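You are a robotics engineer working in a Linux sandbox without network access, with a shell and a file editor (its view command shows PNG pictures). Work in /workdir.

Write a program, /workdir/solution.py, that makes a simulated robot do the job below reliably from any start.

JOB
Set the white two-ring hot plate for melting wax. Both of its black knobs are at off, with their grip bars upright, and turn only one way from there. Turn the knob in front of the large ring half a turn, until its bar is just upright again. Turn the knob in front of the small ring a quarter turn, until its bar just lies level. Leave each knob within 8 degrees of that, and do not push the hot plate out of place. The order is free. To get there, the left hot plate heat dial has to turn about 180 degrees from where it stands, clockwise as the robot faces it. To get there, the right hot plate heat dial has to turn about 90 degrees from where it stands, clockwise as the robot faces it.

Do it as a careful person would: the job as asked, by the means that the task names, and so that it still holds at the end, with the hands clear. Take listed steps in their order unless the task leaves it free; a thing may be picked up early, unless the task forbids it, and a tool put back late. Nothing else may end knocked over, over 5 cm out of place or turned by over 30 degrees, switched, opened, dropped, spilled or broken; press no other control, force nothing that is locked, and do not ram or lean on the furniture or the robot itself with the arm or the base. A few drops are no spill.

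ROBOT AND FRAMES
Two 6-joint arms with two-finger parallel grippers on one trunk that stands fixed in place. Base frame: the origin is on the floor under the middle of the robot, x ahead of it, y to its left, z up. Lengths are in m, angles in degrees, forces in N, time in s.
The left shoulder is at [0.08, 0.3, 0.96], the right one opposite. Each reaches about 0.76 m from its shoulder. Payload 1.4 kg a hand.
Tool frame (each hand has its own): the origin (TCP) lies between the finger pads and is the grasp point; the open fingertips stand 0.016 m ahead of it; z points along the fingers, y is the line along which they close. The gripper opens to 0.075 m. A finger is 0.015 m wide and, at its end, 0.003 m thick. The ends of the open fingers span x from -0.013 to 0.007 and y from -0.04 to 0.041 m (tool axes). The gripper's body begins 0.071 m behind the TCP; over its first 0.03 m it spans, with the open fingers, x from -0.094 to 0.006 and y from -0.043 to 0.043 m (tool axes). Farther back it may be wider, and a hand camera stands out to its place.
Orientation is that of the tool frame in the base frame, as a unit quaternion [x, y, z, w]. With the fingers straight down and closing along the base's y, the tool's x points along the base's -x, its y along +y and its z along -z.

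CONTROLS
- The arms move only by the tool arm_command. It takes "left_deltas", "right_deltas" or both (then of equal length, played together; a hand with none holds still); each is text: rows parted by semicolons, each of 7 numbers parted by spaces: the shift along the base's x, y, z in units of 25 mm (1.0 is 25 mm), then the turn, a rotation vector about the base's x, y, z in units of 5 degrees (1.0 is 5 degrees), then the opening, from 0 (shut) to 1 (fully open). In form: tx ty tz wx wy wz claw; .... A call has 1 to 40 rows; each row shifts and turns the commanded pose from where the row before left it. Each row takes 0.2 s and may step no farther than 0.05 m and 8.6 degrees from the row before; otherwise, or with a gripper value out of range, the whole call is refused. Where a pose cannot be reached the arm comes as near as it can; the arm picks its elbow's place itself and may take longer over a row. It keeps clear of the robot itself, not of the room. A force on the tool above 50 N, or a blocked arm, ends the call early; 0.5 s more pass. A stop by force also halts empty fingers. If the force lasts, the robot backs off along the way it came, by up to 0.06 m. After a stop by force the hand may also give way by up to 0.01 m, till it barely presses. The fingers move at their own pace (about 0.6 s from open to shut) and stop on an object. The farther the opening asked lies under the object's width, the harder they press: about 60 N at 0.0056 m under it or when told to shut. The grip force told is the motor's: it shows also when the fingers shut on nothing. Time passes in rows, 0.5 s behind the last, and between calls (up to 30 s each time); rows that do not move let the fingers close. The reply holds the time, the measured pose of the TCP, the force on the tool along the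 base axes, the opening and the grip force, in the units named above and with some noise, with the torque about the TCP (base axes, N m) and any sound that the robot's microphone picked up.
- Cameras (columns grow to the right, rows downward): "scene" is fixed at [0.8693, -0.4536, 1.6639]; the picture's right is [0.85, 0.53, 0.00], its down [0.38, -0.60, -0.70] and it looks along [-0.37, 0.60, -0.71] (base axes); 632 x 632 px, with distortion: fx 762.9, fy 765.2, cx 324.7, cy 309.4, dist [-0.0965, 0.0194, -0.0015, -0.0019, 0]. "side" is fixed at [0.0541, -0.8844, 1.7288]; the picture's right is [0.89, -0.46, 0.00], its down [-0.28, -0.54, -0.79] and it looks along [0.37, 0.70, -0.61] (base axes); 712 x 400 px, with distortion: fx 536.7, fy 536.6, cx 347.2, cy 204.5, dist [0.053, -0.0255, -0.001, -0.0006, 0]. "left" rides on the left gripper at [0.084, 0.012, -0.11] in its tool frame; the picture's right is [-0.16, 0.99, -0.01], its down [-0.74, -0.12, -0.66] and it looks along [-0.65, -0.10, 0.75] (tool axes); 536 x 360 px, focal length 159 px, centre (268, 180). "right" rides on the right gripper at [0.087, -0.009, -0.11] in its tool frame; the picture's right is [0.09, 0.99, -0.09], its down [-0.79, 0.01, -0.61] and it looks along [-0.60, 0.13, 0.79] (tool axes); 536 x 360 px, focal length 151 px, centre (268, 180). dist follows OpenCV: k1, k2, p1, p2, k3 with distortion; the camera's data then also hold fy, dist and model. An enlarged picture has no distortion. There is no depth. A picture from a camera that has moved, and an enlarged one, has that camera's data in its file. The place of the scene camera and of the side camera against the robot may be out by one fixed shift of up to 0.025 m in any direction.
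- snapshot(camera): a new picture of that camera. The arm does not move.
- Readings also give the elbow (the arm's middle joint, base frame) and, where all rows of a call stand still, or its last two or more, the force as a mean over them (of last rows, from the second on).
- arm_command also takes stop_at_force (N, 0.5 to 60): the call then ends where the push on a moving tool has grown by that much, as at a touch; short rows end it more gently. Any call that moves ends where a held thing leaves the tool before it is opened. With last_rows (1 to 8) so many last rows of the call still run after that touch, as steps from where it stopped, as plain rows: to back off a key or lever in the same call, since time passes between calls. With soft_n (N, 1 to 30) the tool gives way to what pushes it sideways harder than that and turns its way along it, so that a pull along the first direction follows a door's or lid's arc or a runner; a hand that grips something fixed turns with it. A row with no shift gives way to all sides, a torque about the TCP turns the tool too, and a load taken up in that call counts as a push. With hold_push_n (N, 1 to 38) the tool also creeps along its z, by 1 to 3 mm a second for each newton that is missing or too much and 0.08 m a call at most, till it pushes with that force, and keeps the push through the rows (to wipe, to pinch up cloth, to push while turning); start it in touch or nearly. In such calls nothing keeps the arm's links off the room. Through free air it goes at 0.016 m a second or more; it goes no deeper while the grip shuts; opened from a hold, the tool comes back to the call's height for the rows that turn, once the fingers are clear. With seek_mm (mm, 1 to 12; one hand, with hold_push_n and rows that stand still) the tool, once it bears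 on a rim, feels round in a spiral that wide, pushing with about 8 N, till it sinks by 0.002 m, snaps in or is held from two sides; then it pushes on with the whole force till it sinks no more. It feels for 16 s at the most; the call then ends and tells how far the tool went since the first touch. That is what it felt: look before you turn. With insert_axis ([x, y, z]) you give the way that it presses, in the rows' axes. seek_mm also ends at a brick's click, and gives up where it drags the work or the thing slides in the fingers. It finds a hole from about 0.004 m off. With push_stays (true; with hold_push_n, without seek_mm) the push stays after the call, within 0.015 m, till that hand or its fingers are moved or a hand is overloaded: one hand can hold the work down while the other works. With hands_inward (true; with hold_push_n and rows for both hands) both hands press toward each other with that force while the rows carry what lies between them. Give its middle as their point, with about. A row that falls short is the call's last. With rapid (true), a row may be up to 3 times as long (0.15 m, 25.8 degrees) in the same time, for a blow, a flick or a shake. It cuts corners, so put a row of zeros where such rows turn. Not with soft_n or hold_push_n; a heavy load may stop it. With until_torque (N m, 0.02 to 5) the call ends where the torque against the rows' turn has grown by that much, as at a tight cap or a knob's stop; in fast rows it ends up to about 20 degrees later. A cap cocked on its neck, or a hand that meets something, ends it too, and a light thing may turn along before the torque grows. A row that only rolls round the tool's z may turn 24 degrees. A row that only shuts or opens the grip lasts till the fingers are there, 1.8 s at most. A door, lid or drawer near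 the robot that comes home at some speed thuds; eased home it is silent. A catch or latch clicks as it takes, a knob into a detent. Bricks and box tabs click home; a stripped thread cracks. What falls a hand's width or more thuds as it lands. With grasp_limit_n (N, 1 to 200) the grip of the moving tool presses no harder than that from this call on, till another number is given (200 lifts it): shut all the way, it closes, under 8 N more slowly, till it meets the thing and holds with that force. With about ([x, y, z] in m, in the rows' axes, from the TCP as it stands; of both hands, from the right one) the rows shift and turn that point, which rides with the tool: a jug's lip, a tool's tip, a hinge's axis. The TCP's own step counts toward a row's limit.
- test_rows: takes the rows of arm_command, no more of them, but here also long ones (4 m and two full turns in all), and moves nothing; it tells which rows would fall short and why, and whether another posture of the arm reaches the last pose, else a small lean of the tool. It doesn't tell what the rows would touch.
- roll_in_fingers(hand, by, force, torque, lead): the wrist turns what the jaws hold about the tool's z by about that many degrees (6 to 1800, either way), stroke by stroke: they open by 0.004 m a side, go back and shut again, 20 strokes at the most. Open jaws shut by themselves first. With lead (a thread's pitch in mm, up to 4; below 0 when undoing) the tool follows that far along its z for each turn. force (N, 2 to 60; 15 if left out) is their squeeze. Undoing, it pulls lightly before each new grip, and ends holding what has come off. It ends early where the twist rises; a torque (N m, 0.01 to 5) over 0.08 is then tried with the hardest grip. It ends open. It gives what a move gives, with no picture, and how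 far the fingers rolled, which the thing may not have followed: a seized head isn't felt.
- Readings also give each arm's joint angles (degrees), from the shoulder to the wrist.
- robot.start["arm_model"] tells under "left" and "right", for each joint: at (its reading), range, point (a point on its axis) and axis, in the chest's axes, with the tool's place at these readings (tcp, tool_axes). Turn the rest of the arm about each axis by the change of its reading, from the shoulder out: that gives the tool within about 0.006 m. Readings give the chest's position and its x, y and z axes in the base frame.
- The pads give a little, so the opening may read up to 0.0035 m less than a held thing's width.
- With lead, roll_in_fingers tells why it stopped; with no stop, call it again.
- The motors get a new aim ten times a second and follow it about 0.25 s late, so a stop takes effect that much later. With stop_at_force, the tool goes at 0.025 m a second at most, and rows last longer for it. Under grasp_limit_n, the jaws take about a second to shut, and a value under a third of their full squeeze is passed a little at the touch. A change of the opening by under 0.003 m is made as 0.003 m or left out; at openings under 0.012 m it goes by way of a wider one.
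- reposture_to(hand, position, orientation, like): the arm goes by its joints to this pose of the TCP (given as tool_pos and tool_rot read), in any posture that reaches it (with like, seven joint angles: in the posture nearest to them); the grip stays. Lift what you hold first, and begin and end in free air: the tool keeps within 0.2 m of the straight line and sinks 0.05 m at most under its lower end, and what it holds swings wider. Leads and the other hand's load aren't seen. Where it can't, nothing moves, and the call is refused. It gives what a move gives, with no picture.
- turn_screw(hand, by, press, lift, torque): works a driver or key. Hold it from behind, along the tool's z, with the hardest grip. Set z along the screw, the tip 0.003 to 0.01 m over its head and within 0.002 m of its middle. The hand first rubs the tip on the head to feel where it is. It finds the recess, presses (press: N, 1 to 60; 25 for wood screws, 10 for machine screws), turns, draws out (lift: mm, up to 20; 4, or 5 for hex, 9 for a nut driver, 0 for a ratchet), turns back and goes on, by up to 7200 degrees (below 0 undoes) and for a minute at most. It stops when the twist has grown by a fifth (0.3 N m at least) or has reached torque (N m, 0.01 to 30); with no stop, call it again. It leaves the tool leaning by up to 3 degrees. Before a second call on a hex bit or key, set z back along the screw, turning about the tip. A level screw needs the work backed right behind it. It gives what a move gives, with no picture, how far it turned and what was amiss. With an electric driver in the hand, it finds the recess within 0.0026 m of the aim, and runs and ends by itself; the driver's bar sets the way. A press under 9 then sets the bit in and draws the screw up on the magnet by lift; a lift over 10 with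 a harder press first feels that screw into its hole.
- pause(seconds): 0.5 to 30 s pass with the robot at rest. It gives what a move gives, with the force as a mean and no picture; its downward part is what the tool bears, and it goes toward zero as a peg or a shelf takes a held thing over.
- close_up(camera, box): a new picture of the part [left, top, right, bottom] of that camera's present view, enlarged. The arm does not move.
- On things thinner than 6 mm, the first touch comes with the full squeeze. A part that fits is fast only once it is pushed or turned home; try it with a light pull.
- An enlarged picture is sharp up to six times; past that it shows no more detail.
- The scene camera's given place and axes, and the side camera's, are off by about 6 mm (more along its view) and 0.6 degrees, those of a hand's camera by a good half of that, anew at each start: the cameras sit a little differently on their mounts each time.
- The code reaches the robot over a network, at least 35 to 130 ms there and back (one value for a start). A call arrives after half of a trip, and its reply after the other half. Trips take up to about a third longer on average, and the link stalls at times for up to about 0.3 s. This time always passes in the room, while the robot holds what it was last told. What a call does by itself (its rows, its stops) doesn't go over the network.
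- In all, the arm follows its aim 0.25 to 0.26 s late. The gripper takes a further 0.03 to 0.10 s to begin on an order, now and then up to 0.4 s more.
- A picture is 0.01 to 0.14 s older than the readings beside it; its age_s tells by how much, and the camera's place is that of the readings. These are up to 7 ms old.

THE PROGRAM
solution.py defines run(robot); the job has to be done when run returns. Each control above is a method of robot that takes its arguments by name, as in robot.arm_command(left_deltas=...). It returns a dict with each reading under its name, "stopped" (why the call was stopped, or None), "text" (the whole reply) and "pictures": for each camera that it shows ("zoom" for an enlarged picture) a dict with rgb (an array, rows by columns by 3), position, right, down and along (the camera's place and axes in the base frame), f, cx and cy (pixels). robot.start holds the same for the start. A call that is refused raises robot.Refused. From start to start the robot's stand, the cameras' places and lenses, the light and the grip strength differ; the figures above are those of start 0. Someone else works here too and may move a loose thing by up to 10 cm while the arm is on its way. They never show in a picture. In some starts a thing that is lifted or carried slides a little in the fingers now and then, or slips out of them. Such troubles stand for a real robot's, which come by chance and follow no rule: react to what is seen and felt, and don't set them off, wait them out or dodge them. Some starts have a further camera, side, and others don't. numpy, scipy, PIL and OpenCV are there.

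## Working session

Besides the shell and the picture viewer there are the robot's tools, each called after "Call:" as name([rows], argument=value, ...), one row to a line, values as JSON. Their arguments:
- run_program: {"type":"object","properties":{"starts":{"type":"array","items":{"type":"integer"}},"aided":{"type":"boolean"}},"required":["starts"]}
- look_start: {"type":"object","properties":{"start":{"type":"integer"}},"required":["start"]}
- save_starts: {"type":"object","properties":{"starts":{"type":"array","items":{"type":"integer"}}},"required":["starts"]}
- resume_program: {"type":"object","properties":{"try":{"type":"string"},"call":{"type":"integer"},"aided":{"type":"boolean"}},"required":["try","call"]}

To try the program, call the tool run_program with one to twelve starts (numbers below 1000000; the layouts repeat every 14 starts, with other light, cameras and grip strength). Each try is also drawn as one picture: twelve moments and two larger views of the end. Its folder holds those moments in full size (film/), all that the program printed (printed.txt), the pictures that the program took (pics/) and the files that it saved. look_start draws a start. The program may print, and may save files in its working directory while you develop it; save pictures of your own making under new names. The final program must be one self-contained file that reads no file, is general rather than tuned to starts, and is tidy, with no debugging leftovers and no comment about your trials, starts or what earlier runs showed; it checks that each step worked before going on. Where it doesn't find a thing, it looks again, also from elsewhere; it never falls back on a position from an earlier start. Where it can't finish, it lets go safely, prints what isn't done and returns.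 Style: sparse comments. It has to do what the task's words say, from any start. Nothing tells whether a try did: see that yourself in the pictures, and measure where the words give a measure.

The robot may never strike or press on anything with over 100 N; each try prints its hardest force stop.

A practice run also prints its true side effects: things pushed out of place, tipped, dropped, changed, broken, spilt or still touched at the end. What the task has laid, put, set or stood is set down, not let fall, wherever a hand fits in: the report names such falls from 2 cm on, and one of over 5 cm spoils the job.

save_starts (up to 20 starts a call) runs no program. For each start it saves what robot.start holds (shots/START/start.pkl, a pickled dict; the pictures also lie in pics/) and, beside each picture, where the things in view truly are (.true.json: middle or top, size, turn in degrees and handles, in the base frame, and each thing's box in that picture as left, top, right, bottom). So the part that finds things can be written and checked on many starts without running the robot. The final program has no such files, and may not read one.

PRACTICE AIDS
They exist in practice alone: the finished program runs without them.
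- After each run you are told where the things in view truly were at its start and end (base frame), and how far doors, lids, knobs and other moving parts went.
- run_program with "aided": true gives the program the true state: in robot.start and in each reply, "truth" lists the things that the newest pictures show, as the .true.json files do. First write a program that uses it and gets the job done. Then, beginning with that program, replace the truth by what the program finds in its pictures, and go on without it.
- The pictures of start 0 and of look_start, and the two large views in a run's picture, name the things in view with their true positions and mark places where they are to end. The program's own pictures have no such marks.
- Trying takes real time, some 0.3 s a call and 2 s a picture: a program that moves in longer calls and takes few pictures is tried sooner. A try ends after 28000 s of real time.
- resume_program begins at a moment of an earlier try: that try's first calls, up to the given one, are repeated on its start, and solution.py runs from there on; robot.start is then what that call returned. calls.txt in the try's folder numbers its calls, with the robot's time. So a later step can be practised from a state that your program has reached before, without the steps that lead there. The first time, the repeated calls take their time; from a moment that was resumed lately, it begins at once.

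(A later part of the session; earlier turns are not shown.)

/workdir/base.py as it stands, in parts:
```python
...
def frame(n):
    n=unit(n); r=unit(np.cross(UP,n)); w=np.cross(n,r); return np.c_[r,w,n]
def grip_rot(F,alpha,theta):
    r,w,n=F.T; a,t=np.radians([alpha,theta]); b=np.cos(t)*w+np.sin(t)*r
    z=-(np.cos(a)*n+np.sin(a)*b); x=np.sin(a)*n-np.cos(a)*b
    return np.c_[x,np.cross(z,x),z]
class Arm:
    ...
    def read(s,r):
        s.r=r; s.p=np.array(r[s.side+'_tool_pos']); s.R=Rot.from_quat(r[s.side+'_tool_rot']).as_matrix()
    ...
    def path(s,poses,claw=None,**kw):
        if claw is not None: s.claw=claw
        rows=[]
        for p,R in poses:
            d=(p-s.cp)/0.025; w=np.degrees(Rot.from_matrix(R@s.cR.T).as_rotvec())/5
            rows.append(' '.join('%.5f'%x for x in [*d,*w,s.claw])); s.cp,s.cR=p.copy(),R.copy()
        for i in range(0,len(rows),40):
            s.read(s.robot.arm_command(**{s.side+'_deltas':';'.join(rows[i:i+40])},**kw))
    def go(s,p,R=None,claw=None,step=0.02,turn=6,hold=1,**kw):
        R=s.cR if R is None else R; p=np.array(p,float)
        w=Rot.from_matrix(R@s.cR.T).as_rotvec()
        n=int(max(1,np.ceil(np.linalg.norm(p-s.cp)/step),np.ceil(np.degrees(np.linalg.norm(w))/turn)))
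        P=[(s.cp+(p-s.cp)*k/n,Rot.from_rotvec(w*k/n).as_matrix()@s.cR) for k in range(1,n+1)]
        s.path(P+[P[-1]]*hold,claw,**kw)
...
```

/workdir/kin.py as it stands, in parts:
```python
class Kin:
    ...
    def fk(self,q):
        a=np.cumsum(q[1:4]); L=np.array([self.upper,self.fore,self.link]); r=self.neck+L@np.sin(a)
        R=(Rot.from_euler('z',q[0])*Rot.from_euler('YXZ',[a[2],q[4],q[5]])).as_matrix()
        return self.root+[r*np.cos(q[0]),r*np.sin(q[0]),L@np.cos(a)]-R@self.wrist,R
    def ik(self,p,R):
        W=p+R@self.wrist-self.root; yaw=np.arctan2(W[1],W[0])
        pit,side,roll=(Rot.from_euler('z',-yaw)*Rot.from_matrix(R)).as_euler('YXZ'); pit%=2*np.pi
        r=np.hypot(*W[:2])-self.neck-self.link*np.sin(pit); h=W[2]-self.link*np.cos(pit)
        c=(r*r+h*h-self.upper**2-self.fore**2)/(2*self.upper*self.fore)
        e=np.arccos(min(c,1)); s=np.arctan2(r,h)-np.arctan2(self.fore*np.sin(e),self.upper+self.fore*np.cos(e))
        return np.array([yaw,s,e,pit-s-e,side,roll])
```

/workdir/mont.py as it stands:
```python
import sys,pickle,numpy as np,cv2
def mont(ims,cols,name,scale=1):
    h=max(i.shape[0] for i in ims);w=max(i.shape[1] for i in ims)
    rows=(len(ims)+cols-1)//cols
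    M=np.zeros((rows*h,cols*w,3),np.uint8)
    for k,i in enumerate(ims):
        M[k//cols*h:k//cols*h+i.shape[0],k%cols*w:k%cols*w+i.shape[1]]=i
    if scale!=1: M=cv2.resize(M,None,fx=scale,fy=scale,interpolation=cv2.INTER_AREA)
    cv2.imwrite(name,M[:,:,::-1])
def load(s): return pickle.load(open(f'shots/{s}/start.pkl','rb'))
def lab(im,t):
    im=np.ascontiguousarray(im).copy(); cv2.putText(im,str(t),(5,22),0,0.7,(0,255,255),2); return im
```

Call:
run_program(starts=[0,14,28])

```text
start 0: the program ran to its end; ended at 101 s after 99 calls; force stops 0; side effects: none; picture: runs/005_start0/film.png
truly, at the start (base frame, m): left hot plate heat dial middle [0.756, 0.195, 0.955], turned to 210.0 degrees (shut 210.0, open 0.0); right hot plate heat dial middle [0.732, -0.033, 0.955], turned to 210.0 degrees (shut 210.0, open 0.0); trivet middle [0.499, -0.165, 0.92], turned -135.0 degrees; kettle base cord middle [0.578, 0.35, 0.942]; kettle base middle [0.563, 0.163, 0.923], turned -96.0 degrees; kettle base plug middle [0.588, 0.402, 1.061], turned -6.0 degrees; kettle middle [0.481, -0.612, 1.009], turned -96.0 degrees; kitchen scale tare button middle [0.667, -0.318, 0.93], slid to -0.0 (shut 0.0, open 0.002); kettle lid middle [0.485, -0.584, 1.11], turned to -0.0 degrees (shut 0.0, open 82.0); left glassware cupboard door middle [0.404, -0.334, 0.492], turned to 0.0 degrees (shut 0.0, open 94.0); top craft drawer unit drawer middle [0.649, 0.106, 0.777], slid to 0.0 (shut 0.0, open 0.475); cockle shell middle [0.649, -0.576, 0.923], turned -80.0 degrees
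truly, at the end (base frame, m): left hot plate heat dial middle [0.756, 0.195, 0.955], turned to 210.0 degrees (shut 210.0, open 0.0); right hot plate heat dial middle [0.732, -0.033, 0.955], turned to 210.0 degrees (shut 210.0, open 0.0); kettle base middle [0.563, 0.163, 0.923], turned -96.0 degrees; kettle base cord middle [0.578, 0.35, 0.942]; kettle base plug middle [0.588, 0.402, 1.061], turned -6.0 degrees; top craft drawer unit drawer middle [0.649, 0.106, 0.777], slid to 0.0 (shut 0.0, open 0.475); trivet middle [0.499, -0.165, 0.92], turned -135.0 degrees; hot plate middle [0.884, 0.066, 0.954], turned -96.0 degrees; melting pan middle [0.984, 0.171, 1.053], turned -6.0 degrees; wax pouring pitcher middle [0.875, -0.069, 1.06], turned -96.0 degrees; kettle middle [0.481, -0.612, 1.009], turned -96.0 degrees; kitchen scale tare button middle [0.667, -0.318, 0.93], slid to -0.0 (shut 0.0, open 0.002); second craft drawer unit drawer middle [0.649, 0.106, 0.625], slid to 0.0 (shut 0.0, open 0.475); kettle lid middle [0.485, -0.584, 1.11], turned to -0.0 degrees (shut 0.0, open 82.0); left glassware cupboard door middle [0.404, -0.334, 0.492], turned to 0.0 degrees (shut 0.0, open 94.0); cockle shell middle [0.649, -0.576, 0.923], turned -80.0 degrees
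truly, parts that move: left hot plate heat dial turns from 210 (shut) to 0 (open) degrees: 210 at the start, 210 to 210 on the way, 210 at the end; right hot plate heat dial turns from 210 (shut) to 0 (open) degrees: 210 at the start, 210 to 210 on the way, 210 at the end; kitchen scale tare button slides from 0 (shut) to 2 (open) mm: -0 at the start, -0 to -0 on the way, -0 at the end; kettle lid turns from 0 (shut) to 82 (open) degrees: -0 at the start, -0 to -0 on the way, -0 at the end; left glassware cupboard door turns from 0 (shut) to 94 (open) degrees: 0 at the start, 0 to 0 on the way, 0 at the end; top craft drawer unit drawer slides from 0 (shut) to 475 (open) mm: 0 at the start, 0 to 0 on the way, 0 at the end; second craft drawer unit drawer slides from 0 (shut) to 475 (open) mm: 0 at the start, 0 to 0 on the way, 0 at the end
{'root': array([0.06  , 0.2998, 0.9601]), 'neck': np.float64(0.020000249998437525), 'upper': np.float64(0.2640383305506987), 'fore': np.float64(0.2522744140811746), 'link': np.float64(0.07400661922939729), 'wrist': array([-0.044 , -0.    , -0.1663])}
chk [ 0. -0.  0.]
0 -2.00:-1.82 -1.20:-1.49 -0.40:-0.68 0.40:0.22 0.80:0.67 1.00:0.75 1.20:0.87 1.20:0.87 0.60:0.68 0.00:0.31 -0.60:-0.32 -1.20:-0.88 -1.60:-1.37 -1.80:-1.59 -2.00:-1.76 0.00:-0.23 [-0.23 -0.11 -0.04  0.1   0.18 -0.11]
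1 -1.20:-0.27 -0.72:-0.21 -0.24:-0.17 0.24:-0.19 0.48:-0.12 0.60:-0.13 0.72:-0.12 0.72:-0.12 0.36:-0.07 0.00:-0.33 -0.36:-0.15 -0.72:-0.29 -0.96:-0.46 -1.08:-0.25 -1.20:-0.25 0.00:-0.41 [-0.11 -0.41  0.69 -0.61  0.2  -0.08]
2 -1.60:-1.33 -0.96:-1.00 -0.32:-0.11 0.32:0.24 0.64:1.16 0.80:1.11 0.96:1.14 0.96:1.14 0.48:0.46 0.00:0.17 -0.48:-0.98 -0.96:-0.94 -1.28:-1.73 -1.44:-1.04 -1.60:-1.72 0.00:-0.55 [-0.08 -0.   -0.55  0.59  0.15 -0.09]
3 -3.00:-2.07 -1.80:-1.78 -0.60:-0.55 0.60:-0.03 1.20:0.57 1.50:1.00 1.80:1.59 1.80:1.59 0.90:1.54 0.00:1.19 -0.90:-0.18 -1.80:-1.32 -2.40:-1.45 -2.70:-1.56 -3.00:-2.94 0.00:-0.27 [-0.21 -0.21  0.59 -0.27  0.06 -0.19]
4 -3.00:-2.53 -1.80:-1.66 -0.60:-0.72 0.60:0.29 1.20:0.76 1.50:1.57 1.80:1.54 1.80:1.54 0.90:1.41 0.00:0.37 -0.90:-0.35 -1.80:-1.17 -2.40:-1.80 -2.70:-2.00 -3.00:-2.17 0.00:-0.13 [-0.02 -0.17  1.18 -0.54 -0.13 -0.11]
5 -3.00:-2.65 -1.80:-2.14 -0.60:-1.06 0.60:0.14 1.20:0.76 1.50:1.43 1.80:1.38 1.80:1.38 0.90:0.99 0.00:0.12 -0.90:-0.42 -1.80:-1.46 -2.40:-1.97 -2.70:-2.59 -3.00:-2.60 0.00:-0.36 [-0.16 -0.04  0.24  0.39  0.09 -0.36]

start 14: the program ran to its end; ended at 111 s after 99 calls; force stops 0; side effects: none; picture: runs/005_start14/film.png
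truly, at the start (base frame, m): left hot plate heat dial middle [0.756, 0.195, 0.955], turned to 210.0 degrees (shut 210.0, open 0.0); right hot plate heat dial middle [0.732, -0.033, 0.955], turned to 210.0 degrees (shut 210.0, open 0.0); trivet middle [0.499, -0.165, 0.92], turned -135.0 degrees; kettle base cord middle [0.578, 0.35, 0.942]; kettle base middle [0.563, 0.163, 0.923], turned -96.0 degrees; kettle base plug middle [0.588, 0.402, 1.061], turned -6.0 degrees; kettle middle [0.481, -0.612, 1.009], turned -96.0 degrees; kitchen scale tare button middle [0.667, -0.318, 0.93], slid to -0.0 (shut 0.0, open 0.002); kettle lid middle [0.485, -0.584, 1.11], turned to -0.0 degrees (shut 0.0, open 82.0); left glassware cupboard door middle [0.404, -0.334, 0.492], turned to 0.0 degrees (shut 0.0, open 94.0); top craft drawer unit drawer middle [0.649, 0.106, 0.777], slid to 0.0 (shut 0.0, open 0.475); scallop shell middle [0.663, -0.513, 0.921], turned -92.0 degrees; cockle shell middle [0.649, -0.576, 0.923], turned -80.0 degrees
truly, at the end (base frame, m): left hot plate heat dial middle [0.756, 0.195, 0.955], turned to 210.0 degrees (shut 210.0, open 0.0); right hot plate heat dial middle [0.732, -0.033, 0.955], turned to 210.0 degrees (shut 210.0, open 0.0); kettle base middle [0.563, 0.163, 0.923], turned -96.0 degrees; kettle base cord middle [0.578, 0.35, 0.942]; kettle base plug middle [0.588, 0.402, 1.061], turned -6.0 degrees; top craft drawer unit drawer middle [0.649, 0.106, 0.777], slid to 0.0 (shut 0.0, open 0.475); trivet middle [0.499, -0.165, 0.92], turned -135.0 degrees; hot plate middle [0.884, 0.066, 0.954], turned -96.0 degrees; melting pan middle [0.984, 0.171, 1.053], turned -6.0 degrees; wax pouring pitcher middle [0.875, -0.069, 1.06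], turned -96.0 degrees; kettle middle [0.481, -0.612, 1.009], turned -96.0 degrees; kitchen scale tare button middle [0.667, -0.318, 0.93], slid to -0.0 (shut 0.0, open 0.002); second craft drawer unit drawer middle [0.649, 0.106, 0.625], slid to 0.0 (shut 0.0, open 0.475); kettle lid middle [0.485, -0.584, 1.11], turned to -0.0 degrees (shut 0.0, open 82.0); left glassware cupboard door middle [0.404, -0.334, 0.492], turned to 0.0 degrees (shut 0.0, open 94.0); hot plate cord middle [1.056, 0.174, 0.93]
truly, parts that move: left hot plate heat dial turns from 210 (shut) to 0 (open) degrees: 210 at the start, 210 to 210 on the way, 210 at the end; right hot plate heat dial turns from 210 (shut) to 0 (open) degrees: 210 at the start, 210 to 210 on the way, 210 at the end; kitchen scale tare button slides from 0 (shut) to 2 (open) mm: -0 at the start, -0 to -0 on the way, -0 at the end; kettle lid turns from 0 (shut) to 82 (open) degrees: -0 at the start, -0 to -0 on the way, -0 at the end; left glassware cupboard door turns from 0 (shut) to 94 (open) degrees: 0 at the start, 0 to 0 on the way, 0 at the end; top craft drawer unit drawer slides from 0 (shut) to 475 (open) mm: 0 at the start, 0 to 0 on the way, 0 at the end; second craft drawer unit drawer slides from 0 (shut) to 475 (open) mm: 0 at the start, 0 to 0 on the way, 0 at the end
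{'root': array([0.06, 0.3 , 0.96]), 'neck': np.float64(0.020000249998437525), 'upper': np.float64(0.2639978219607125), 'fore': np.float64(0.25230895743116216), 'link': np.float64(0.07404446411754065), 'wrist': array([-0.044 ,  0.0001, -0.1663])}
chk [ 0. -0.  0.]
0 -2.00:-1.70 -1.20:-1.38 -0.40:-0.58 0.40:0.23 0.80:0.62 1.00:0.78 1.20:0.94 1.20:0.94 0.60:0.73 0.00:0.22 -0.60:-0.42 -1.20:-1.05 -1.60:-1.42 -1.80:-1.61 -2.00:-1.78 0.00:-0.33 [-0.33 -0.22  0.16  0.02  0.05 -0.03]
1 -1.20:-0.32 -0.72:-0.38 -0.24:-0.10 0.24:-0.05 0.48:-0.08 0.60:-0.06 0.72:0.15 0.72:0.15 0.36:0.19 0.00:-0.01 -0.36:0.04 -0.72:-0.14 -0.96:0.12 -1.08:0.00 -1.20:-0.55 0.00:-0.36 [-0.18 -0.36 -0.08  0.03 -0.07 -0.01]
2 -1.60:-1.16 -0.96:-1.13 -0.32:-0.67 0.32:0.22 0.64:0.35 0.80:1.37 0.96:0.68 0.96:0.56 0.48:0.15 0.00:0.31 -0.48:-0.33 -0.96:-0.91 -1.28:-0.87 -1.44:-1.44 -1.60:-1.58 0.00:-0.02 [-0.15 -0.25 -0.02 -0.04 -0.04 -0.01]
3 -3.00:-2.08 -1.80:-1.75 -0.60:-0.47 0.60:-0.26 1.20:0.88 1.50:1.73 1.80:1.72 1.80:1.72 0.90:1.92 0.00:0.56 -0.90:-0.22 -1.80:-1.10 -2.40:-1.72 -2.70:-1.80 -3.00:-2.37 0.00:0.11 [-0.12 -0.17 -0.27  0.11  0.09 -0.04]
4 -3.00:-2.64 -1.80:-1.83 -0.60:-0.58 0.60:0.39 1.20:0.88 1.50:1.43 1.80:1.37 1.80:1.37 0.90:0.80 0.00:0.43 -0.90:-0.83 -1.80:-1.56 -2.40:-2.03 -2.70:-2.24 -3.00:-2.51 0.00:-0.20 [-0.11 -0.21  0.33 -0.16 -0.2   0.05]
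5 -3.00:-2.45 -1.80:-1.81 -0.60:-0.87 0.60:0.38 1.20:0.85 1.50:0.85 1.80:1.38 1.80:1.38 0.90:1.20 0.00:0.38 -0.90:-0.65 -1.80:-1.46 -2.40:-2.11 -2.70:-2.46 -3.00:-2.97 0.00:-0.09 [-0.1  -0.22  0.33 -0.15 -0.13 -0.09]

start 28: the program ran to its end; ended at 104 s after 99 calls; force stops 0; side effects: none; picture: runs/005_start28/film.png
truly, at the start (base frame, m): left hot plate heat dial middle [0.756, 0.195, 0.955], turned to 210.0 degrees (shut 210.0, open 0.0); right hot plate heat dial middle [0.732, -0.033, 0.955], turned to 210.0 degrees (shut 210.0, open 0.0); trivet middle [0.499, -0.165, 0.92], turned -135.0 degrees; kettle base cord middle [0.578, 0.35, 0.942]; kettle base middle [0.563, 0.163, 0.923], turned -96.0 degrees; kettle base plug middle [0.588, 0.402, 1.061], turned -6.0 degrees; kettle middle [0.481, -0.612, 1.009], turned -96.0 degrees; kitchen scale tare button middle [0.667, -0.318, 0.93], slid to -0.0 (shut 0.0, open 0.002); kettle lid middle [0.485, -0.584, 1.11], turned to -0.0 degrees (shut 0.0, open 82.0); left glassware cupboard door middle [0.404, -0.334, 0.492], turned to 0.0 degrees (shut 0.0, open 94.0); top craft drawer unit drawer middle [0.649, 0.106, 0.777], slid to 0.0 (shut 0.0, open 0.475); cockle shell middle [0.649, -0.576, 0.923], turned -80.0 degrees
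truly, at the end (base frame, m): left hot plate heat dial middle [0.756, 0.195, 0.955], turned to 210.0 degrees (shut 210.0, open 0.0); right hot plate heat dial middle [0.732, -0.033, 0.955], turned to 210.0 degrees (shut 210.0, open 0.0); kettle base middle [0.563, 0.163, 0.923], turned -96.0 degrees; kettle base cord middle [0.578, 0.35, 0.942]; kettle base plug middle [0.588, 0.402, 1.061], turned -6.0 degrees; top craft drawer unit drawer middle [0.649, 0.106, 0.777], slid to 0.0 (shut 0.0, open 0.475); trivet middle [0.499, -0.165, 0.92], turned -135.0 degrees; hot plate middle [0.884, 0.066, 0.954], turned -96.0 degrees; melting pan middle [0.984, 0.171, 1.053], turned -6.0 degrees; wax pouring pitcher middle [0.875, -0.069, 1.06], turned -96.0 degrees; kettle middle [0.481, -0.612, 1.009], turned -96.0 degrees; kitchen scale tare button middle [0.667, -0.318, 0.93], slid to -0.0 (shut 0.0, open 0.002); second craft drawer unit drawer middle [0.649, 0.106, 0.625], slid to 0.0 (shut 0.0, open 0.475); kettle lid middle [0.485, -0.584, 1.11], turned to -0.0 degrees (shut 0.0, open 82.0); left glassware cupboard door middle [0.404, -0.334, 0.492], turned to 0.0 degrees (shut 0.0, open 94.0); hot plate cord middle [1.056, 0.174, 0.93]
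truly, parts that move: left hot plate heat dial turns from 210 (shut) to 0 (open) degrees: 210 at the start, 210 to 210 on the way, 210 at the end; right hot plate heat dial turns from 210 (shut) to 0 (open) degrees: 210 at the start, 210 to 210 on the way, 210 at the end; kitchen scale tare button slides from 0 (shut) to 2 (open) mm: -0 at the start, -0 to -0 on the way, -0 at the end; kettle lid turns from 0 (shut) to 82 (open) degrees: -0 at the start, -0 to -0 on the way, -0 at the end; left glassware cupboard door turns from 0 (shut) to 94 (open) degrees: 0 at the start, 0 to 0 on the way, 0 at the end; top craft drawer unit drawer slides from 0 (shut) to 475 (open) mm: 0 at the start, 0 to 0 on the way, 0 at the end; second craft drawer unit drawer slides from 0 (shut) to 475 (open) mm: 0 at the start, 0 to 0 on the way, 0 at the end
{'root': array([0.0601, 0.2999, 0.96  ]), 'neck': np.float64(0.020000249998437525), 'upper': np.float64(0.26398439347809943), 'fore': np.float64(0.25223506893372305), 'link': np.float64(0.0740091274757898), 'wrist': array([-0.044 , -0.    , -0.1663])}
chk [-0.  0.  0.]
0 -2.00:-1.72 -1.20:-1.47 -0.40:-0.60 0.40:0.18 0.80:0.53 1.00:0.79 1.20:1.04 1.20:1.02 0.60:0.74 0.00:0.11 -0.60:-0.54 -1.20:-1.12 -1.60:-1.54 -1.80:-1.58 -2.00:-1.88 0.00:-0.37 [-0.37 -0.63  0.76 -0.15 -0.19  0.03]
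1 -1.20:-0.69 -0.72:-0.44 -0.24:-0.59 0.24:-0.60 0.48:-0.65 0.60:-0.69 0.72:-0.02 0.72:0.19 0.36:0.04 0.00:-0.03 -0.36:-0.07 -0.72:-0.36 -0.96:-0.23 -1.08:-0.61 -1.20:-0.56 0.00:-0.57 [-0.18 -0.57  0.6  -0.07  0.07 -0.14]
2 -1.60:-0.11 -0.96:-0.40 -0.32:0.41 0.32:0.60 0.64:1.81 0.80:1.88 0.96:1.36 0.96:1.43 0.48:0.79 0.00:0.83 -0.48:-0.14 -0.96:-0.27 -1.28:-0.41 -1.44:-1.24 -1.60:-1.74 0.00:0.83 [-0.21 -0.56  0.83 -0.41 -0.06 -0.09]
3 -3.00:-3.03 -1.80:-2.25 -0.60:-1.01 0.60:0.19 1.20:0.86 1.50:0.72 1.80:1.44 1.80:1.57 0.90:0.47 0.00:-0.37 -0.90:-0.43 -1.80:-1.68 -2.40:-2.08 -2.70:-2.06 -3.00:-2.35 0.00:-0.52 [-0.16 -0.48  0.57 -0.52  0.1   0.06]
4 -3.00:-2.50 -1.80:-2.14 -0.60:-0.74 0.60:0.46 1.20:1.04 1.50:1.05 1.80:1.71 1.80:1.70 0.90:1.17 0.00:0.26 -0.90:-0.81 -1.80:-1.21 -2.40:-1.93 -2.70:-2.16 -3.00:-2.51 0.00:-0.36 [-0.21 -0.4   0.62 -0.12 -0.36  0.  ]
5 -3.00:-2.65 -1.80:-2.02 -0.60:-0.94 0.60:0.31 1.20:0.93 1.50:0.93 1.80:1.36 1.80:1.36 0.90:1.03 0.00:0.28 -0.90:-0.48 -1.80:-1.39 -2.40:-2.12 -2.70:-2.12 -3.00:-2.50 0.00:-0.34 [-0.11 -0.23  0.03  0.31  0.04 -0.34]
```

```bash
cd /workdir; cat base.py kin.py > solution.py; cat >> solution.py <<'E'
def run(robot):
    s=robot.start; a=Arm(robot,'left'); k=Kin(s,'left')
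    if a.cp[2]<1.0: a.go([a.cp[0],a.cp[1],1.01])
    a.go([0.42,0.2,1.09],grip_rot(frame([-1,0,0]),40,0))
    F=frame([-1,0,0.18])
    for mode in ('pos','both','dither','lead'):
        rng=np.random.default_rng(0)
        band=np.radians([0.25,0.6,0.3,0.4,0.35,0.35])
        for i in range(5):
            p=np.array([0.66,0.2,0.99])+rng.uniform(-0.015,0.015,3); R=grip_rot(F,31,[0,40,-10,45,45][i])
            a.go(p,R); L=[np.round((a.p-p)*1000,1).tolist()]
            for it in range(4):
                if mode=='pos': a.go(a.cp+p-a.p)
                elif mode=='both': a.go(a.cp+p-a.p,R@a.R.T@a.cR)
                elif mode=='dither':
                    q=k.ik(a.cp+(p-a.p)*(it>0),a.cR)
                    a.path([k.fk(q+band*g) for g in (1.6,1.6,-1.4,-1.4,1.2,1.2,-1,-1,.8,.8,-.6,-.6,0)])
                else:
                    e=k.ik(p,R)-k.ik(a.p,a.R); qc=k.ik(a.cp,a.cR); lead=qc-k.ik(a.p,a.R)
                    rev=(lead*np.sign(e)<0.6*band)&(abs(e)>0.002)
                    lead[rev]=(0.6*band*np.sign(e))[rev]
                    a.path([k.fk(k.ik(p,R)+lead)]*2)
                L.append(np.round((a.p-p)*1000,1).tolist())
            print(mode,*L,'rot %.1f'%np.degrees(Rot.from_matrix(a.R@R.T).magnitude()))
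E
```

```text
(no output)
```

Call:
run_program(starts=[28], aided=true)

```text
start 28: the program ran to its end; ended at 174 s after 102 calls; force stops 0; side effects: none; picture: runs/006_start28/film.png
truly, at the start (base frame, m): left hot plate heat dial middle [0.756, 0.195, 0.955], turned to 210.0 degrees (shut 210.0, open 0.0); right hot plate heat dial middle [0.732, -0.033, 0.955], turned to 210.0 degrees (shut 210.0, open 0.0); trivet middle [0.499, -0.165, 0.92], turned -135.0 degrees; kettle base cord middle [0.578, 0.35, 0.942]; kettle base middle [0.563, 0.163, 0.923], turned -96.0 degrees; kettle base plug middle [0.588, 0.402, 1.061], turned -6.0 degrees; kettle middle [0.481, -0.612, 1.009], turned -96.0 degrees; kitchen scale tare button middle [0.667, -0.318, 0.93], slid to -0.0 (shut 0.0, open 0.002); kettle lid middle [0.485, -0.584, 1.11], turned to -0.0 degrees (shut 0.0, open 82.0); left glassware cupboard door middle [0.404, -0.334, 0.492], turned to 0.0 degrees (shut 0.0, open 94.0); top craft drawer unit drawer middle [0.649, 0.106, 0.777], slid to 0.0 (shut 0.0, open 0.475); cockle shell middle [0.649, -0.576, 0.923], turned -80.0 degrees
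truly, at the end (base frame, m): left hot plate heat dial middle [0.756, 0.195, 0.955], turned to 210.0 degrees (shut 210.0, open 0.0); right hot plate heat dial middle [0.732, -0.033, 0.955], turned to 210.0 degrees (shut 210.0, open 0.0); kettle base middle [0.563, 0.163, 0.923], turned -96.0 degrees; kettle base cord middle [0.578, 0.35, 0.942]; top craft drawer unit drawer middle [0.649, 0.106, 0.777], slid to 0.0 (shut 0.0, open 0.475); kettle base plug middle [0.588, 0.402, 1.061], turned -6.0 degrees; trivet middle [0.499, -0.165, 0.92], turned -135.0 degrees; hot plate middle [0.884, 0.066, 0.954], turned -96.0 degrees; melting pan middle [0.984, 0.171, 1.053], turned -6.0 degrees; wax pouring pitcher middle [0.875, -0.069, 1.06], turned -96.0 degrees; kettle middle [0.481, -0.612, 1.009], turned -96.0 degrees; kitchen scale tare button middle [0.667, -0.318, 0.93], slid to -0.0 (shut 0.0, open 0.002); second craft drawer unit drawer middle [0.649, 0.106, 0.625], slid to 0.0 (shut 0.0, open 0.475); hot plate cord middle [1.056, 0.174, 0.93]; kettle lid middle [0.485, -0.584, 1.11], turned to -0.0 degrees (shut 0.0, open 82.0); left glassware cupboard door middle [0.404, -0.334, 0.492], turned to 0.0 degrees (shut 0.0, open 94.0)
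truly, parts that move: left hot plate heat dial turns from 210 (shut) to 0 (open) degrees: 210 at the start, 210 to 210 on the way, 210 at the end; right hot plate heat dial turns from 210 (shut) to 0 (open) degrees: 210 at the start, 210 to 210 on the way, 210 at the end; kitchen scale tare button slides from 0 (shut) to 2 (open) mm: -0 at the start, -0 to -0 on the way, -0 at the end; kettle lid turns from 0 (shut) to 82 (open) degrees: -0 at the start, -0 to -0 on the way, -0 at the end; left glassware cupboard door turns from 0 (shut) to 94 (open) degrees: 0 at the start, 0 to 0 on the way, 0 at the end; top craft drawer unit drawer slides from 0 (shut) to 475 (open) mm: 0 at the start, 0 to 0 on the way, 0 at the end; second craft drawer unit drawer slides from 0 (shut) to 475 (open) mm: 0 at the start, 0 to 0 on the way, 0 at the end
pos [-2.5, -1.9, 5.0] [-0.9, 0.4, -1.2] [0.8, -0.1, 0.3] [0.7, 0.1, 0.4] [0.9, -0.2, 0.3] rot 0.5
pos [0.3, 0.0, -9.5] [-0.3, 0.4, -3.5] [0.3, 0.2, 2.1] [-0.2, -0.7, 2.2] [-0.1, -0.5, 1.8] rot 0.7
pos [-1.2, -1.6, -9.8] [-0.6, -0.7, -0.7] [0.7, -0.4, 5.6] [0.9, -0.2, 2.0] [-0.8, 0.5, -5.3] rot 1.1
pos [-0.4, 1.4, 5.2] [0.7, -0.1, 4.6] [0.1, 0.1, 0.1] [0.1, 0.1, 0.0] [0.1, 0.1, 0.0] rot 0.9
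pos [1.4, 1.7, 8.9] [-1.1, 0.6, -8.5] [-0.1, 0.4, 4.6] [0.3, -0.9, -0.5] [0.3, -0.8, -0.5] rot 0.2
both [-0.8, -1.2, -7.6] [-0.3, -0.7, -4.2] [0.4, 0.4, 0.9] [0.3, 0.0, 0.9] [-0.1, 0.2, 1.5] rot 0.4
both [0.3, 0.9, -9.5] [0.3, -0.7, 1.3] [0.3, -0.5, 1.3] [-1.2, 0.3, 2.6] [-0.8, 0.5, 2.6] rot 0.2
both [-0.6, -1.7, -2.6] [0.1, 0.2, -4.5] [0.1, 0.2, -2.4] [-0.4, 0.0, -1.7] [0.0, 0.0, 0.7] rot 0.1
both [-0.1, 0.6, 11.5] [-0.4, 0.2, -3.1] [-0.5, 0.5, -2.6] [0.4, -0.4, -0.4] [0.4, -0.3, -1.9] rot 0.2
both [0.4, 0.3, 10.5] [-0.9, 0.1, -0.6] [-0.5, -0.0, -0.4] [0.5, 0.4, -4.6] [0.9, 0.3, 2.2] rot 0.3
dither [-0.6, -1.4, -7.5] [-0.6, 0.1, -2.9] [0.1, -0.1, 2.8] [0.1, -0.8, -2.5] [0.1, 2.1, 0.7] rot 0.5
dither [0.7, 0.8, -7.5] [0.0, 0.3, -2.3] [-0.1, 0.3, -1.4] [0.5, -0.1, 5.5] [-0.9, -1.0, -3.3] rot 0.3
dither [-0.6, -1.8, -5.6] [0.0, -0.3, -0.3] [-0.2, 1.0, -1.4] [0.7, 0.2, -0.7] [-1.1, 0.7, 0.4] rot 0.5
dither [-0.3, 2.3, 7.3] [-0.4, 0.0, 1.9] [-0.3, 0.1, -2.4] [-0.9, 0.7, -0.4] [1.7, 0.3, 0.2] rot 0.2
dither [-0.2, 2.3, 6.0] [-0.2, 0.8, 0.0] [-0.3, 0.9, 2.8] [0.2, 0.2, -0.5] [0.2, 0.7, -5.2] rot 0.5
lead [-0.9, -0.1, -6.5] [-0.9, -0.2, -2.1] [-2.9, 0.4, -1.8] [0.6, -0.4, 3.5] [1.1, 0.4, -1.3] rot 0.5
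lead [0.0, 1.5, -7.3] [-0.4, 1.0, -2.0] [-1.1, 0.1, -0.8] [-0.8, -0.8, 2.4] [0.1, 1.1, -0.4] rot 0.2
lead [-1.1, 0.0, -5.9] [-0.8, 0.0, -4.5] [0.5, -0.4, -1.8] [-0.5, 0.4, 5.3] [-2.3, 0.9, 4.0] rot 0.2
lead [-1.1, 3.3, 6.3] [-0.8, 0.4, 1.3] [-0.9, -0.4, -0.9] [1.3, -0.6, -0.5] [0.9, -0.3, -0.2] rot 0.2
lead [-0.3, 2.8, 6.6] [-0.2, 0.3, 1.5] [-0.3, 0.1, 0.4] [-0.1, 0.3, -1.1] [-1.2, 0.6, -8.3] rot 1.0
```

```bash
cd /workdir; head -8 runs/006_start28/printed.txt
```

```text
pos [-2.5, -1.9, 5.0] [-0.9, 0.4, -1.2] [0.8, -0.1, 0.3] [0.7, 0.1, 0.4] [0.9, -0.2, 0.3] rot 0.5
pos [0.3, 0.0, -9.5] [-0.3, 0.4, -3.5] [0.3, 0.2, 2.1] [-0.2, -0.7, 2.2] [-0.1, -0.5, 1.8] rot 0.7
pos [-1.2, -1.6, -9.8] [-0.6, -0.7, -0.7] [0.7, -0.4, 5.6] [0.9, -0.2, 2.0] [-0.8, 0.5, -5.3] rot 1.1
pos [-0.4, 1.4, 5.2] [0.7, -0.1, 4.6] [0.1, 0.1, 0.1] [0.1, 0.1, 0.0] [0.1, 0.1, 0.0] rot 0.9
pos [1.4, 1.7, 8.9] [-1.1, 0.6, -8.5] [-0.1, 0.4, 4.6] [0.3, -0.9, -0.5] [0.3, -0.8, -0.5] rot 0.2
both [-0.8, -1.2, -7.6] [-0.3, -0.7, -4.2] [0.4, 0.4, 0.9] [0.3, 0.0, 0.9] [-0.1, 0.2, 1.5] rot 0.4
both [0.3, 0.9, -9.5] [0.3, -0.7, 1.3] [0.3, -0.5, 1.3] [-1.2, 0.3, 2.6] [-0.8, 0.5, 2.6] rot 0.2
both [-0.6, -1.7, -2.6] [0.1, 0.2, -4.5] [0.1, 0.2, -2.4] [-0.4, 0.0, -1.7] [0.0, 0.0, 0.7] rot 0.1
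```

```bash
cd /workdir; cat base.py kin.py > solution.py; cat >> solution.py <<'E'
def run(robot):
    s=robot.start; a=Arm(robot,'left'); k=Kin(s,'left')
    if a.cp[2]<1.0: a.go([a.cp[0],a.cp[1],1.01])
    a.go([0.42,0.2,1.09],grip_rot(frame([-1,0,0]),40,0))
    F=frame([-1,0,0.18]); rng=np.random.default_rng(0); D=[]; th=0; c=np.array([0.66,0.2,1.0]); p=c.copy()
    for i in range(120):
        kind=rng.integers(3)
        if kind==0: th=np.clip(th+rng.uniform(-30,30),-20,60)
        elif kind==1: p=c+rng.uniform(-1,1,3)*[0.025,0.01,0.01]
        else: p=p+rng.normal(0,0.002,3)
        slow=rng.integers(2)
        a.go(p,grip_rot(F,31,th),step=[0.02,0.002][slow],turn=[6,1.5][slow],hold=3)
        D.append(dict(kind=kind,slow=slow,cp=a.cp,p=a.p,qc=k.ik(a.cp,a.cR),q=k.ik(a.p,a.R),F=np.r_[a.r['left_wrist_force'],a.r['left_torque']]))
    pickle.dump(D,open('data.pkl','wb'))
E
```

```text
(no output)
```

Call:
run_program(starts=[14], aided=true)

```text
start 14: the program ran to its end; ended at 306 s after 125 calls; force stops 0; side effects: none; picture: runs/007_start14/film.png
truly, at the start (base frame, m): left hot plate heat dial middle [0.756, 0.195, 0.955], turned to 210.0 degrees (shut 210.0, open 0.0); right hot plate heat dial middle [0.732, -0.033, 0.955], turned to 210.0 degrees (shut 210.0, open 0.0); trivet middle [0.499, -0.165, 0.92], turned -135.0 degrees; kettle base cord middle [0.578, 0.35, 0.942]; kettle base middle [0.563, 0.163, 0.923], turned -96.0 degrees; kettle base plug middle [0.588, 0.402, 1.061], turned -6.0 degrees; kettle middle [0.481, -0.612, 1.009], turned -96.0 degrees; kitchen scale tare button middle [0.667, -0.318, 0.93], slid to -0.0 (shut 0.0, open 0.002); kettle lid middle [0.485, -0.584, 1.11], turned to -0.0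 degrees (shut 0.0, open 82.0); left glassware cupboard door middle [0.404, -0.334, 0.492], turned to 0.0 degrees (shut 0.0, open 94.0); top craft drawer unit drawer middle [0.649, 0.106, 0.777], slid to 0.0 (shut 0.0, open 0.475); scallop shell middle [0.663, -0.513, 0.921], turned -92.0 degrees; cockle shell middle [0.649, -0.576, 0.923], turned -80.0 degrees
truly, at the end (base frame, m): left hot plate heat dial middle [0.756, 0.195, 0.955], turned to 210.0 degrees (shut 210.0, open 0.0); right hot plate heat dial middle [0.732, -0.033, 0.955], turned to 210.0 degrees (shut 210.0, open 0.0); kettle base middle [0.563, 0.163, 0.923], turned -96.0 degrees; kettle base cord middle [0.578, 0.35, 0.942]; kettle base plug middle [0.588, 0.402, 1.061], turned -6.0 degrees; top craft drawer unit drawer middle [0.649, 0.106, 0.777], slid to 0.0 (shut 0.0, open 0.475); trivet middle [0.499, -0.165, 0.92], turned -135.0 degrees; hot plate middle [0.884, 0.066, 0.954], turned -96.0 degrees; melting pan middle [0.984, 0.171, 1.053], turned -6.0 degrees; wax pouring pitcher middle [0.875, -0.069, 1.06], turned -96.0 degrees; kettle middle [0.481, -0.612, 1.009], turned -96.0 degrees; kitchen scale tare button middle [0.667, -0.318, 0.93], slid to -0.0 (shut 0.0, open 0.002); second craft drawer unit drawer middle [0.649, 0.106, 0.625], slid to 0.0 (shut 0.0, open 0.475); kettle lid middle [0.485, -0.584, 1.11], turned to -0.0 degrees (shut 0.0, open 82.0); left glassware cupboard door middle [0.404, -0.334, 0.492], turned to 0.0 degrees (shut 0.0, open 94.0); scallop shell middle [0.663, -0.513, 0.921], turned -92.0 degrees
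truly, parts that move: left hot plate heat dial turns from 210 (shut) to 0 (open) degrees: 210 at the start, 210 to 210 on the way, 210 at the end; right hot plate heat dial turns from 210 (shut) to 0 (open) degrees: 210 at the start, 210 to 210 on the way, 210 at the end; kitchen scale tare button slides from 0 (shut) to 2 (open) mm: -0 at the start, -0 to -0 on the way, -0 at the end; kettle lid turns from 0 (shut) to 82 (open) degrees: -0 at the start, -0 to -0 on the way, -0 at the end; left glassware cupboard door turns from 0 (shut) to 94 (open) degrees: 0 at the start, 0 to 0 on the way, 0 at the end; top craft drawer unit drawer slides from 0 (shut) to 475 (open) mm: 0 at the start, 0 to 0 on the way, 0 at the end; second craft drawer unit drawer slides from 0 (shut) to 475 (open) mm: 0 at the start, 0 to 0 on the way, 0 at the end
```

```bash
cd /workdir; cat > t1.py <<'E'
from base import *
from mont import load
exec(open('kin.py').read())
D=pickle.load(open('runs/007_start14/data.pkl','rb')); k=Kin(load(14),'left')
def jac(q):
    p,R=k.fk(q); J=[]
    for e in np.eye(6)*1e-5:
        a,B=k.fk(q+e); J.append(np.r_[a-p,Rot.from_matrix(B@R.T).as_rotvec()]/1e-5)
    return np.array(J).T
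qc=np.degrees([d['qc'] for d in D]); q=np.degrees([d['q'] for d in D]); tau=np.array([jac(d['q']).T@d['F'] for d in D])
e=q-qc; dq=np.diff(qc,axis=0,prepend=qc[:1]); slow=np.array([d['slow'] for d in D])>0
print(jac(D[0]['q'])[:3])
for j in range(6):
    A=np.c_[tau[:,j],np.ones(len(D))]; c=np.linalg.lstsq(A,e[:,j],rcond=None)[0]
    print(j,'e~tau',c.round(2),'res %.2f'%np.std(e[:,j]-A@c),end=' | ')
    for sl in(0,1):
      for m in(dq[:,j]>1.3,dq[:,j]<-1.3):
        m=m&(slow==sl); print('n%d e %.2f+-%.2f tau %.2f+-%.2f'%(m.sum(),e[m,j].mean(),e[m,j].std(),tau[m,j].mean(),tau[m,j].std()),end=' | ')
    print()
for i in range(1,25): print(D[i]['kind'],D[i]['slow'],dq[i,1:4].round(2),e[i,1:4].round(2),tau[i,1:4].round(2),((D[i]['p']-D[i]['cp'])*1000).round(1))
E
python3 t1.py
```

```text
[[ 0.1015  0.043  -0.1335 -0.186  -0.0182 -0.0002]
 [ 0.6037 -0.0086  0.0268  0.0374 -0.1649  0.044 ]
 [ 0.     -0.5919 -0.3988 -0.1522 -0.0127 -0.0001]]
0 e~tau [0.37 1.47] res 0.71 | n7 e 1.67+-0.16 tau -0.37+-0.28 | n6 e 1.76+-0.50 tau 0.43+-0.62 | n10 e 1.17+-0.76 tau -0.37+-0.51 | n8 e 1.66+-0.63 tau 0.18+-0.19 | 
1 e~tau [-1.1  -4.54] res 3.56 | n10 e -5.91+-3.97 tau 0.57+-0.65 | n8 e -5.71+-2.00 tau -0.47+-0.30 | n16 e -5.66+-5.20 tau 0.60+-0.53 | n21 e -3.47+-3.20 tau -0.40+-0.45 | 
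2 e~tau [ 0.7  10.91] res 7.24 | n13 e 10.83+-4.71 tau -1.41+-0.35 | n13 e 11.59+-7.61 tau 1.05+-0.92 | n24 e 9.33+-6.98 tau -1.46+-0.50 | n17 e 11.20+-9.44 tau 1.34+-0.60 | 
3 e~tau [-0.2  -7.09] res 4.74 | n11 e -8.48+-4.21 tau 0.45+-0.97 | n7 e -8.55+-2.85 tau -0.85+-0.97 | n14 e -6.95+-6.05 tau 1.10+-0.83 | n22 e -4.61+-5.11 tau -0.99+-0.70 | 
4 e~tau [-0.44  4.92] res 2.25 | n7 e 4.37+-2.32 tau 0.10+-0.16 | n5 e 5.33+-1.71 tau -0.17+-0.17 | n10 e 3.99+-2.75 tau -0.01+-0.15 | n7 e 4.71+-2.75 tau -0.06+-0.09 | 
5 e~tau [ 2.16 -5.05] res 2.41 | n4 e -5.11+-1.76 tau -0.03+-0.04 | n8 e -4.65+-2.34 tau -0.02+-0.08 | n8 e -5.57+-3.25 tau -0.00+-0.05 | n9 e -3.69+-3.00 tau -0.03+-0.04 | 
0 1 [ 3.81 -4.44  1.44] [ 2.39 -5.46  2.78] [0.34 0.41 0.33] [ 5.1 -0.1  4.7]
1 1 [  9.06 -19.13   9.97] [ 2.35 -4.85  1.94] [-0.92 -0.11  0.59] [ 2.7 -0.6  1.9]
0 1 [-7.76 12.55 -6.02] [ 1.93 -1.92  0.75] [ 0.6  -0.02 -0.43] [ 2.4 -2.7 -9.1]
1 1 [-13.92  27.78 -13.85] [ 2.08 -1.54  0.57] [-0.63 -1.77 -1.5 ] [  3.7  -1.3 -11.2]
0 1 [ 0.37 -0.74  0.64] [ 1.53 -0.43 -0.38] [ 0.38 -0.23 -0.41] [  3.4  -0.3 -11.1]
0 0 [-0.69  1.43 -1.26] [ 1.71 -0.67 -0.13] [-0.34 -1.61 -1.44] [  2.8  -3.5 -11.8]
1 0 [ 1.59 -4.76  3.17] [ 0.45 -0.11 -0.69] [0.42 1.22 1.04] [ 2.5 -2.7 -1.8]
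0 1 [-1.14  2.72 -2.52] [ 1.53 -0.98  0.3 ] [-0.68 -1.36 -1.04] [ 2.8 -0.9 -9.2]
1 1 [ 16.51 -29.11  12.62] [ 0.19 -0.46 -0.32] [1.07 1.8  1.84] [ 1.9 -1.9  2. ]
2 1 [-0.03 -0.21  0.23] [ 0.05 -0.03 -0.6 ] [1.33 2.14 2.13] [ 1.9 -1.6  1.3]
2 1 [ 0.52 -0.92  0.4 ] [ 0.11 -0.41 -0.33] [0.57 1.3  1.47] [ 1.9 -0.7  2.6]
0 1 [-2.45  5.66 -4.14] [ 2.14 -1.6   0.61] [-0.86 -1.76 -1.81] [  2.5  -2.4 -13.5]
2 1 [ 1.83 -3.78  1.98] [ 0.3  -1.01 -0.  ] [1.1  1.76 1.74] [ 1.8 -2.3  3.7]
2 0 [ 0.21 -1.33  1.14] [ 0.41 -0.6  -0.34] [-0.06  0.32  0.49] [ 2.3 -2.1  0.7]
0 0 [  8.4  -18.22  12.28] [-0.1   0.44 -1.5 ] [-0.72 -0.34  0.03] [-0.4  0.1 -0.8]
1 1 [-21.56  43.69 -22.05] [ 0.7   1.23 -1.33] [-0.33 -1.58 -1.46] [  1.6   0.9 -12.5]
2 0 [ 0.23 -0.71  0.47] [ 0.49  1.8  -1.69] [ 0.25 -0.36 -0.48] [  0.9   0.2 -13.5]
2 0 [-0.42  1.25 -0.81] [ 0.78  1.04 -1.32] [-0.11 -1.26 -1.22] [  2.2   0.8 -11.9]
2 0 [-0.35  0.71 -0.36] [ 0.52  1.43 -1.35] [-0.87 -1.95 -1.58] [  0.9   0.6 -12. ]
2 0 [ 0.62 -0.03 -0.6 ] [-0.11  1.59 -1.49] [-0.71 -1.31 -0.99] [ 0.4 -0.2 -6.4]
1 1 [ 21.32 -44.9   23.63] [-4.49  8.89 -5.42] [0.51 1.05 1.33] [-0.1  2.8  1.6]
0 0 [-0.03  0.   -0.4 ] [-4.82 12.72 -7.26] [ 0.24 -0.35 -0.72] [  0.   -3.8 -14.4]
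2 1 [-3.52  6.58 -3.05] [-2.16  6.98 -4.29] [-0.23 -1.11 -1.53] [  0.8  -2.6 -12.6]
2 1 [ 3.54 -6.58  3.03] [-4.99  9.98 -5.87] [0.79 1.11 1.19] [-1.1 -2.1  1.4]
```

```bash
cd /workdir; sed -i 's/c=np.array(\[0.66,0.2,1.0\])/c=np.array([0.63,0.2,0.995])/; s/        D.append(dict(kind/        if "out of reach" in a.r["text"]: print("OUT",i)\n        D.append(dict(kind/' solution.py; sed -i 's/007_start14/008_start14/' t1.py
```

```text
(no output)
```

Call:
run_program(starts=[14], aided=true)

```text
start 14: the program ran to its end; ended at 304 s after 124 calls; force stops 0; side effects: none; picture: runs/008_start14/film.png
truly, at the start (base frame, m): left hot plate heat dial middle [0.756, 0.195, 0.955], turned to 210.0 degrees (shut 210.0, open 0.0); right hot plate heat dial middle [0.732, -0.033, 0.955], turned to 210.0 degrees (shut 210.0, open 0.0); trivet middle [0.499, -0.165, 0.92], turned -135.0 degrees; kettle base cord middle [0.578, 0.35, 0.942]; kettle base middle [0.563, 0.163, 0.923], turned -96.0 degrees; kettle base plug middle [0.588, 0.402, 1.061], turned -6.0 degrees; kettle middle [0.481, -0.612, 1.009], turned -96.0 degrees; kitchen scale tare button middle [0.667, -0.318, 0.93], slid to -0.0 (shut 0.0, open 0.002); kettle lid middle [0.485, -0.584, 1.11], turned to -0.0 degrees (shut 0.0, open 82.0); left glassware cupboard door middle [0.404, -0.334, 0.492], turned to 0.0 degrees (shut 0.0, open 94.0); top craft drawer unit drawer middle [0.649, 0.106, 0.777], slid to 0.0 (shut 0.0, open 0.475); scallop shell middle [0.663, -0.513, 0.921], turned -92.0 degrees; cockle shell middle [0.649, -0.576, 0.923], turned -80.0 degrees
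truly, at the end (base frame, m): left hot plate heat dial middle [0.756, 0.195, 0.955], turned to 210.0 degrees (shut 210.0, open 0.0); right hot plate heat dial middle [0.732, -0.033, 0.955], turned to 210.0 degrees (shut 210.0, open 0.0); kettle base middle [0.563, 0.163, 0.923], turned -96.0 degrees; kettle base cord middle [0.578, 0.35, 0.942]; kettle base plug middle [0.588, 0.402, 1.061], turned -6.0 degrees; trivet middle [0.499, -0.165, 0.92], turned -135.0 degrees; top craft drawer unit drawer middle [0.649, 0.106, 0.777], slid to 0.0 (shut 0.0, open 0.475); hot plate middle [0.884, 0.066, 0.954], turned -96.0 degrees; melting pan middle [0.984, 0.171, 1.053], turned -6.0 degrees; kettle middle [0.481, -0.612, 1.009], turned -96.0 degrees; kitchen scale tare button middle [0.667, -0.318, 0.93], slid to -0.0 (shut 0.0, open 0.002); wax pouring pitcher middle [0.875, -0.069, 1.06], turned -96.0 degrees; second craft drawer unit drawer middle [0.649, 0.106, 0.625], slid to 0.0 (shut 0.0, open 0.475); kettle lid middle [0.485, -0.584, 1.11], turned to -0.0 degrees (shut 0.0, open 82.0); left glassware cupboard door middle [0.404, -0.334, 0.492], turned to 0.0 degrees (shut 0.0, open 94.0); scallop shell middle [0.663, -0.513, 0.921], turned -92.0 degrees
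truly, parts that move: left hot plate heat dial turns from 210 (shut) to 0 (open) degrees: 210 at the start, 210 to 210 on the way, 210 at the end; right hot plate heat dial turns from 210 (shut) to 0 (open) degrees: 210 at the start, 210 to 210 on the way, 210 at the end; kitchen scale tare button slides from 0 (shut) to 2 (open) mm: -0 at the start, -0 to -0 on the way, -0 at the end; kettle lid turns from 0 (shut) to 82 (open) degrees: -0 at the start, -0 to -0 on the way, -0 at the end; left glassware cupboard door turns from 0 (shut) to 94 (open) degrees: 0 at the start, 0 to 0 on the way, 0 at the end; top craft drawer unit drawer slides from 0 (shut) to 475 (open) mm: 0 at the start, 0 to 0 on the way, 0 at the end; second craft drawer unit drawer slides from 0 (shut) to 475 (open) mm: 0 at the start, 0 to 0 on the way, 0 at the end
```

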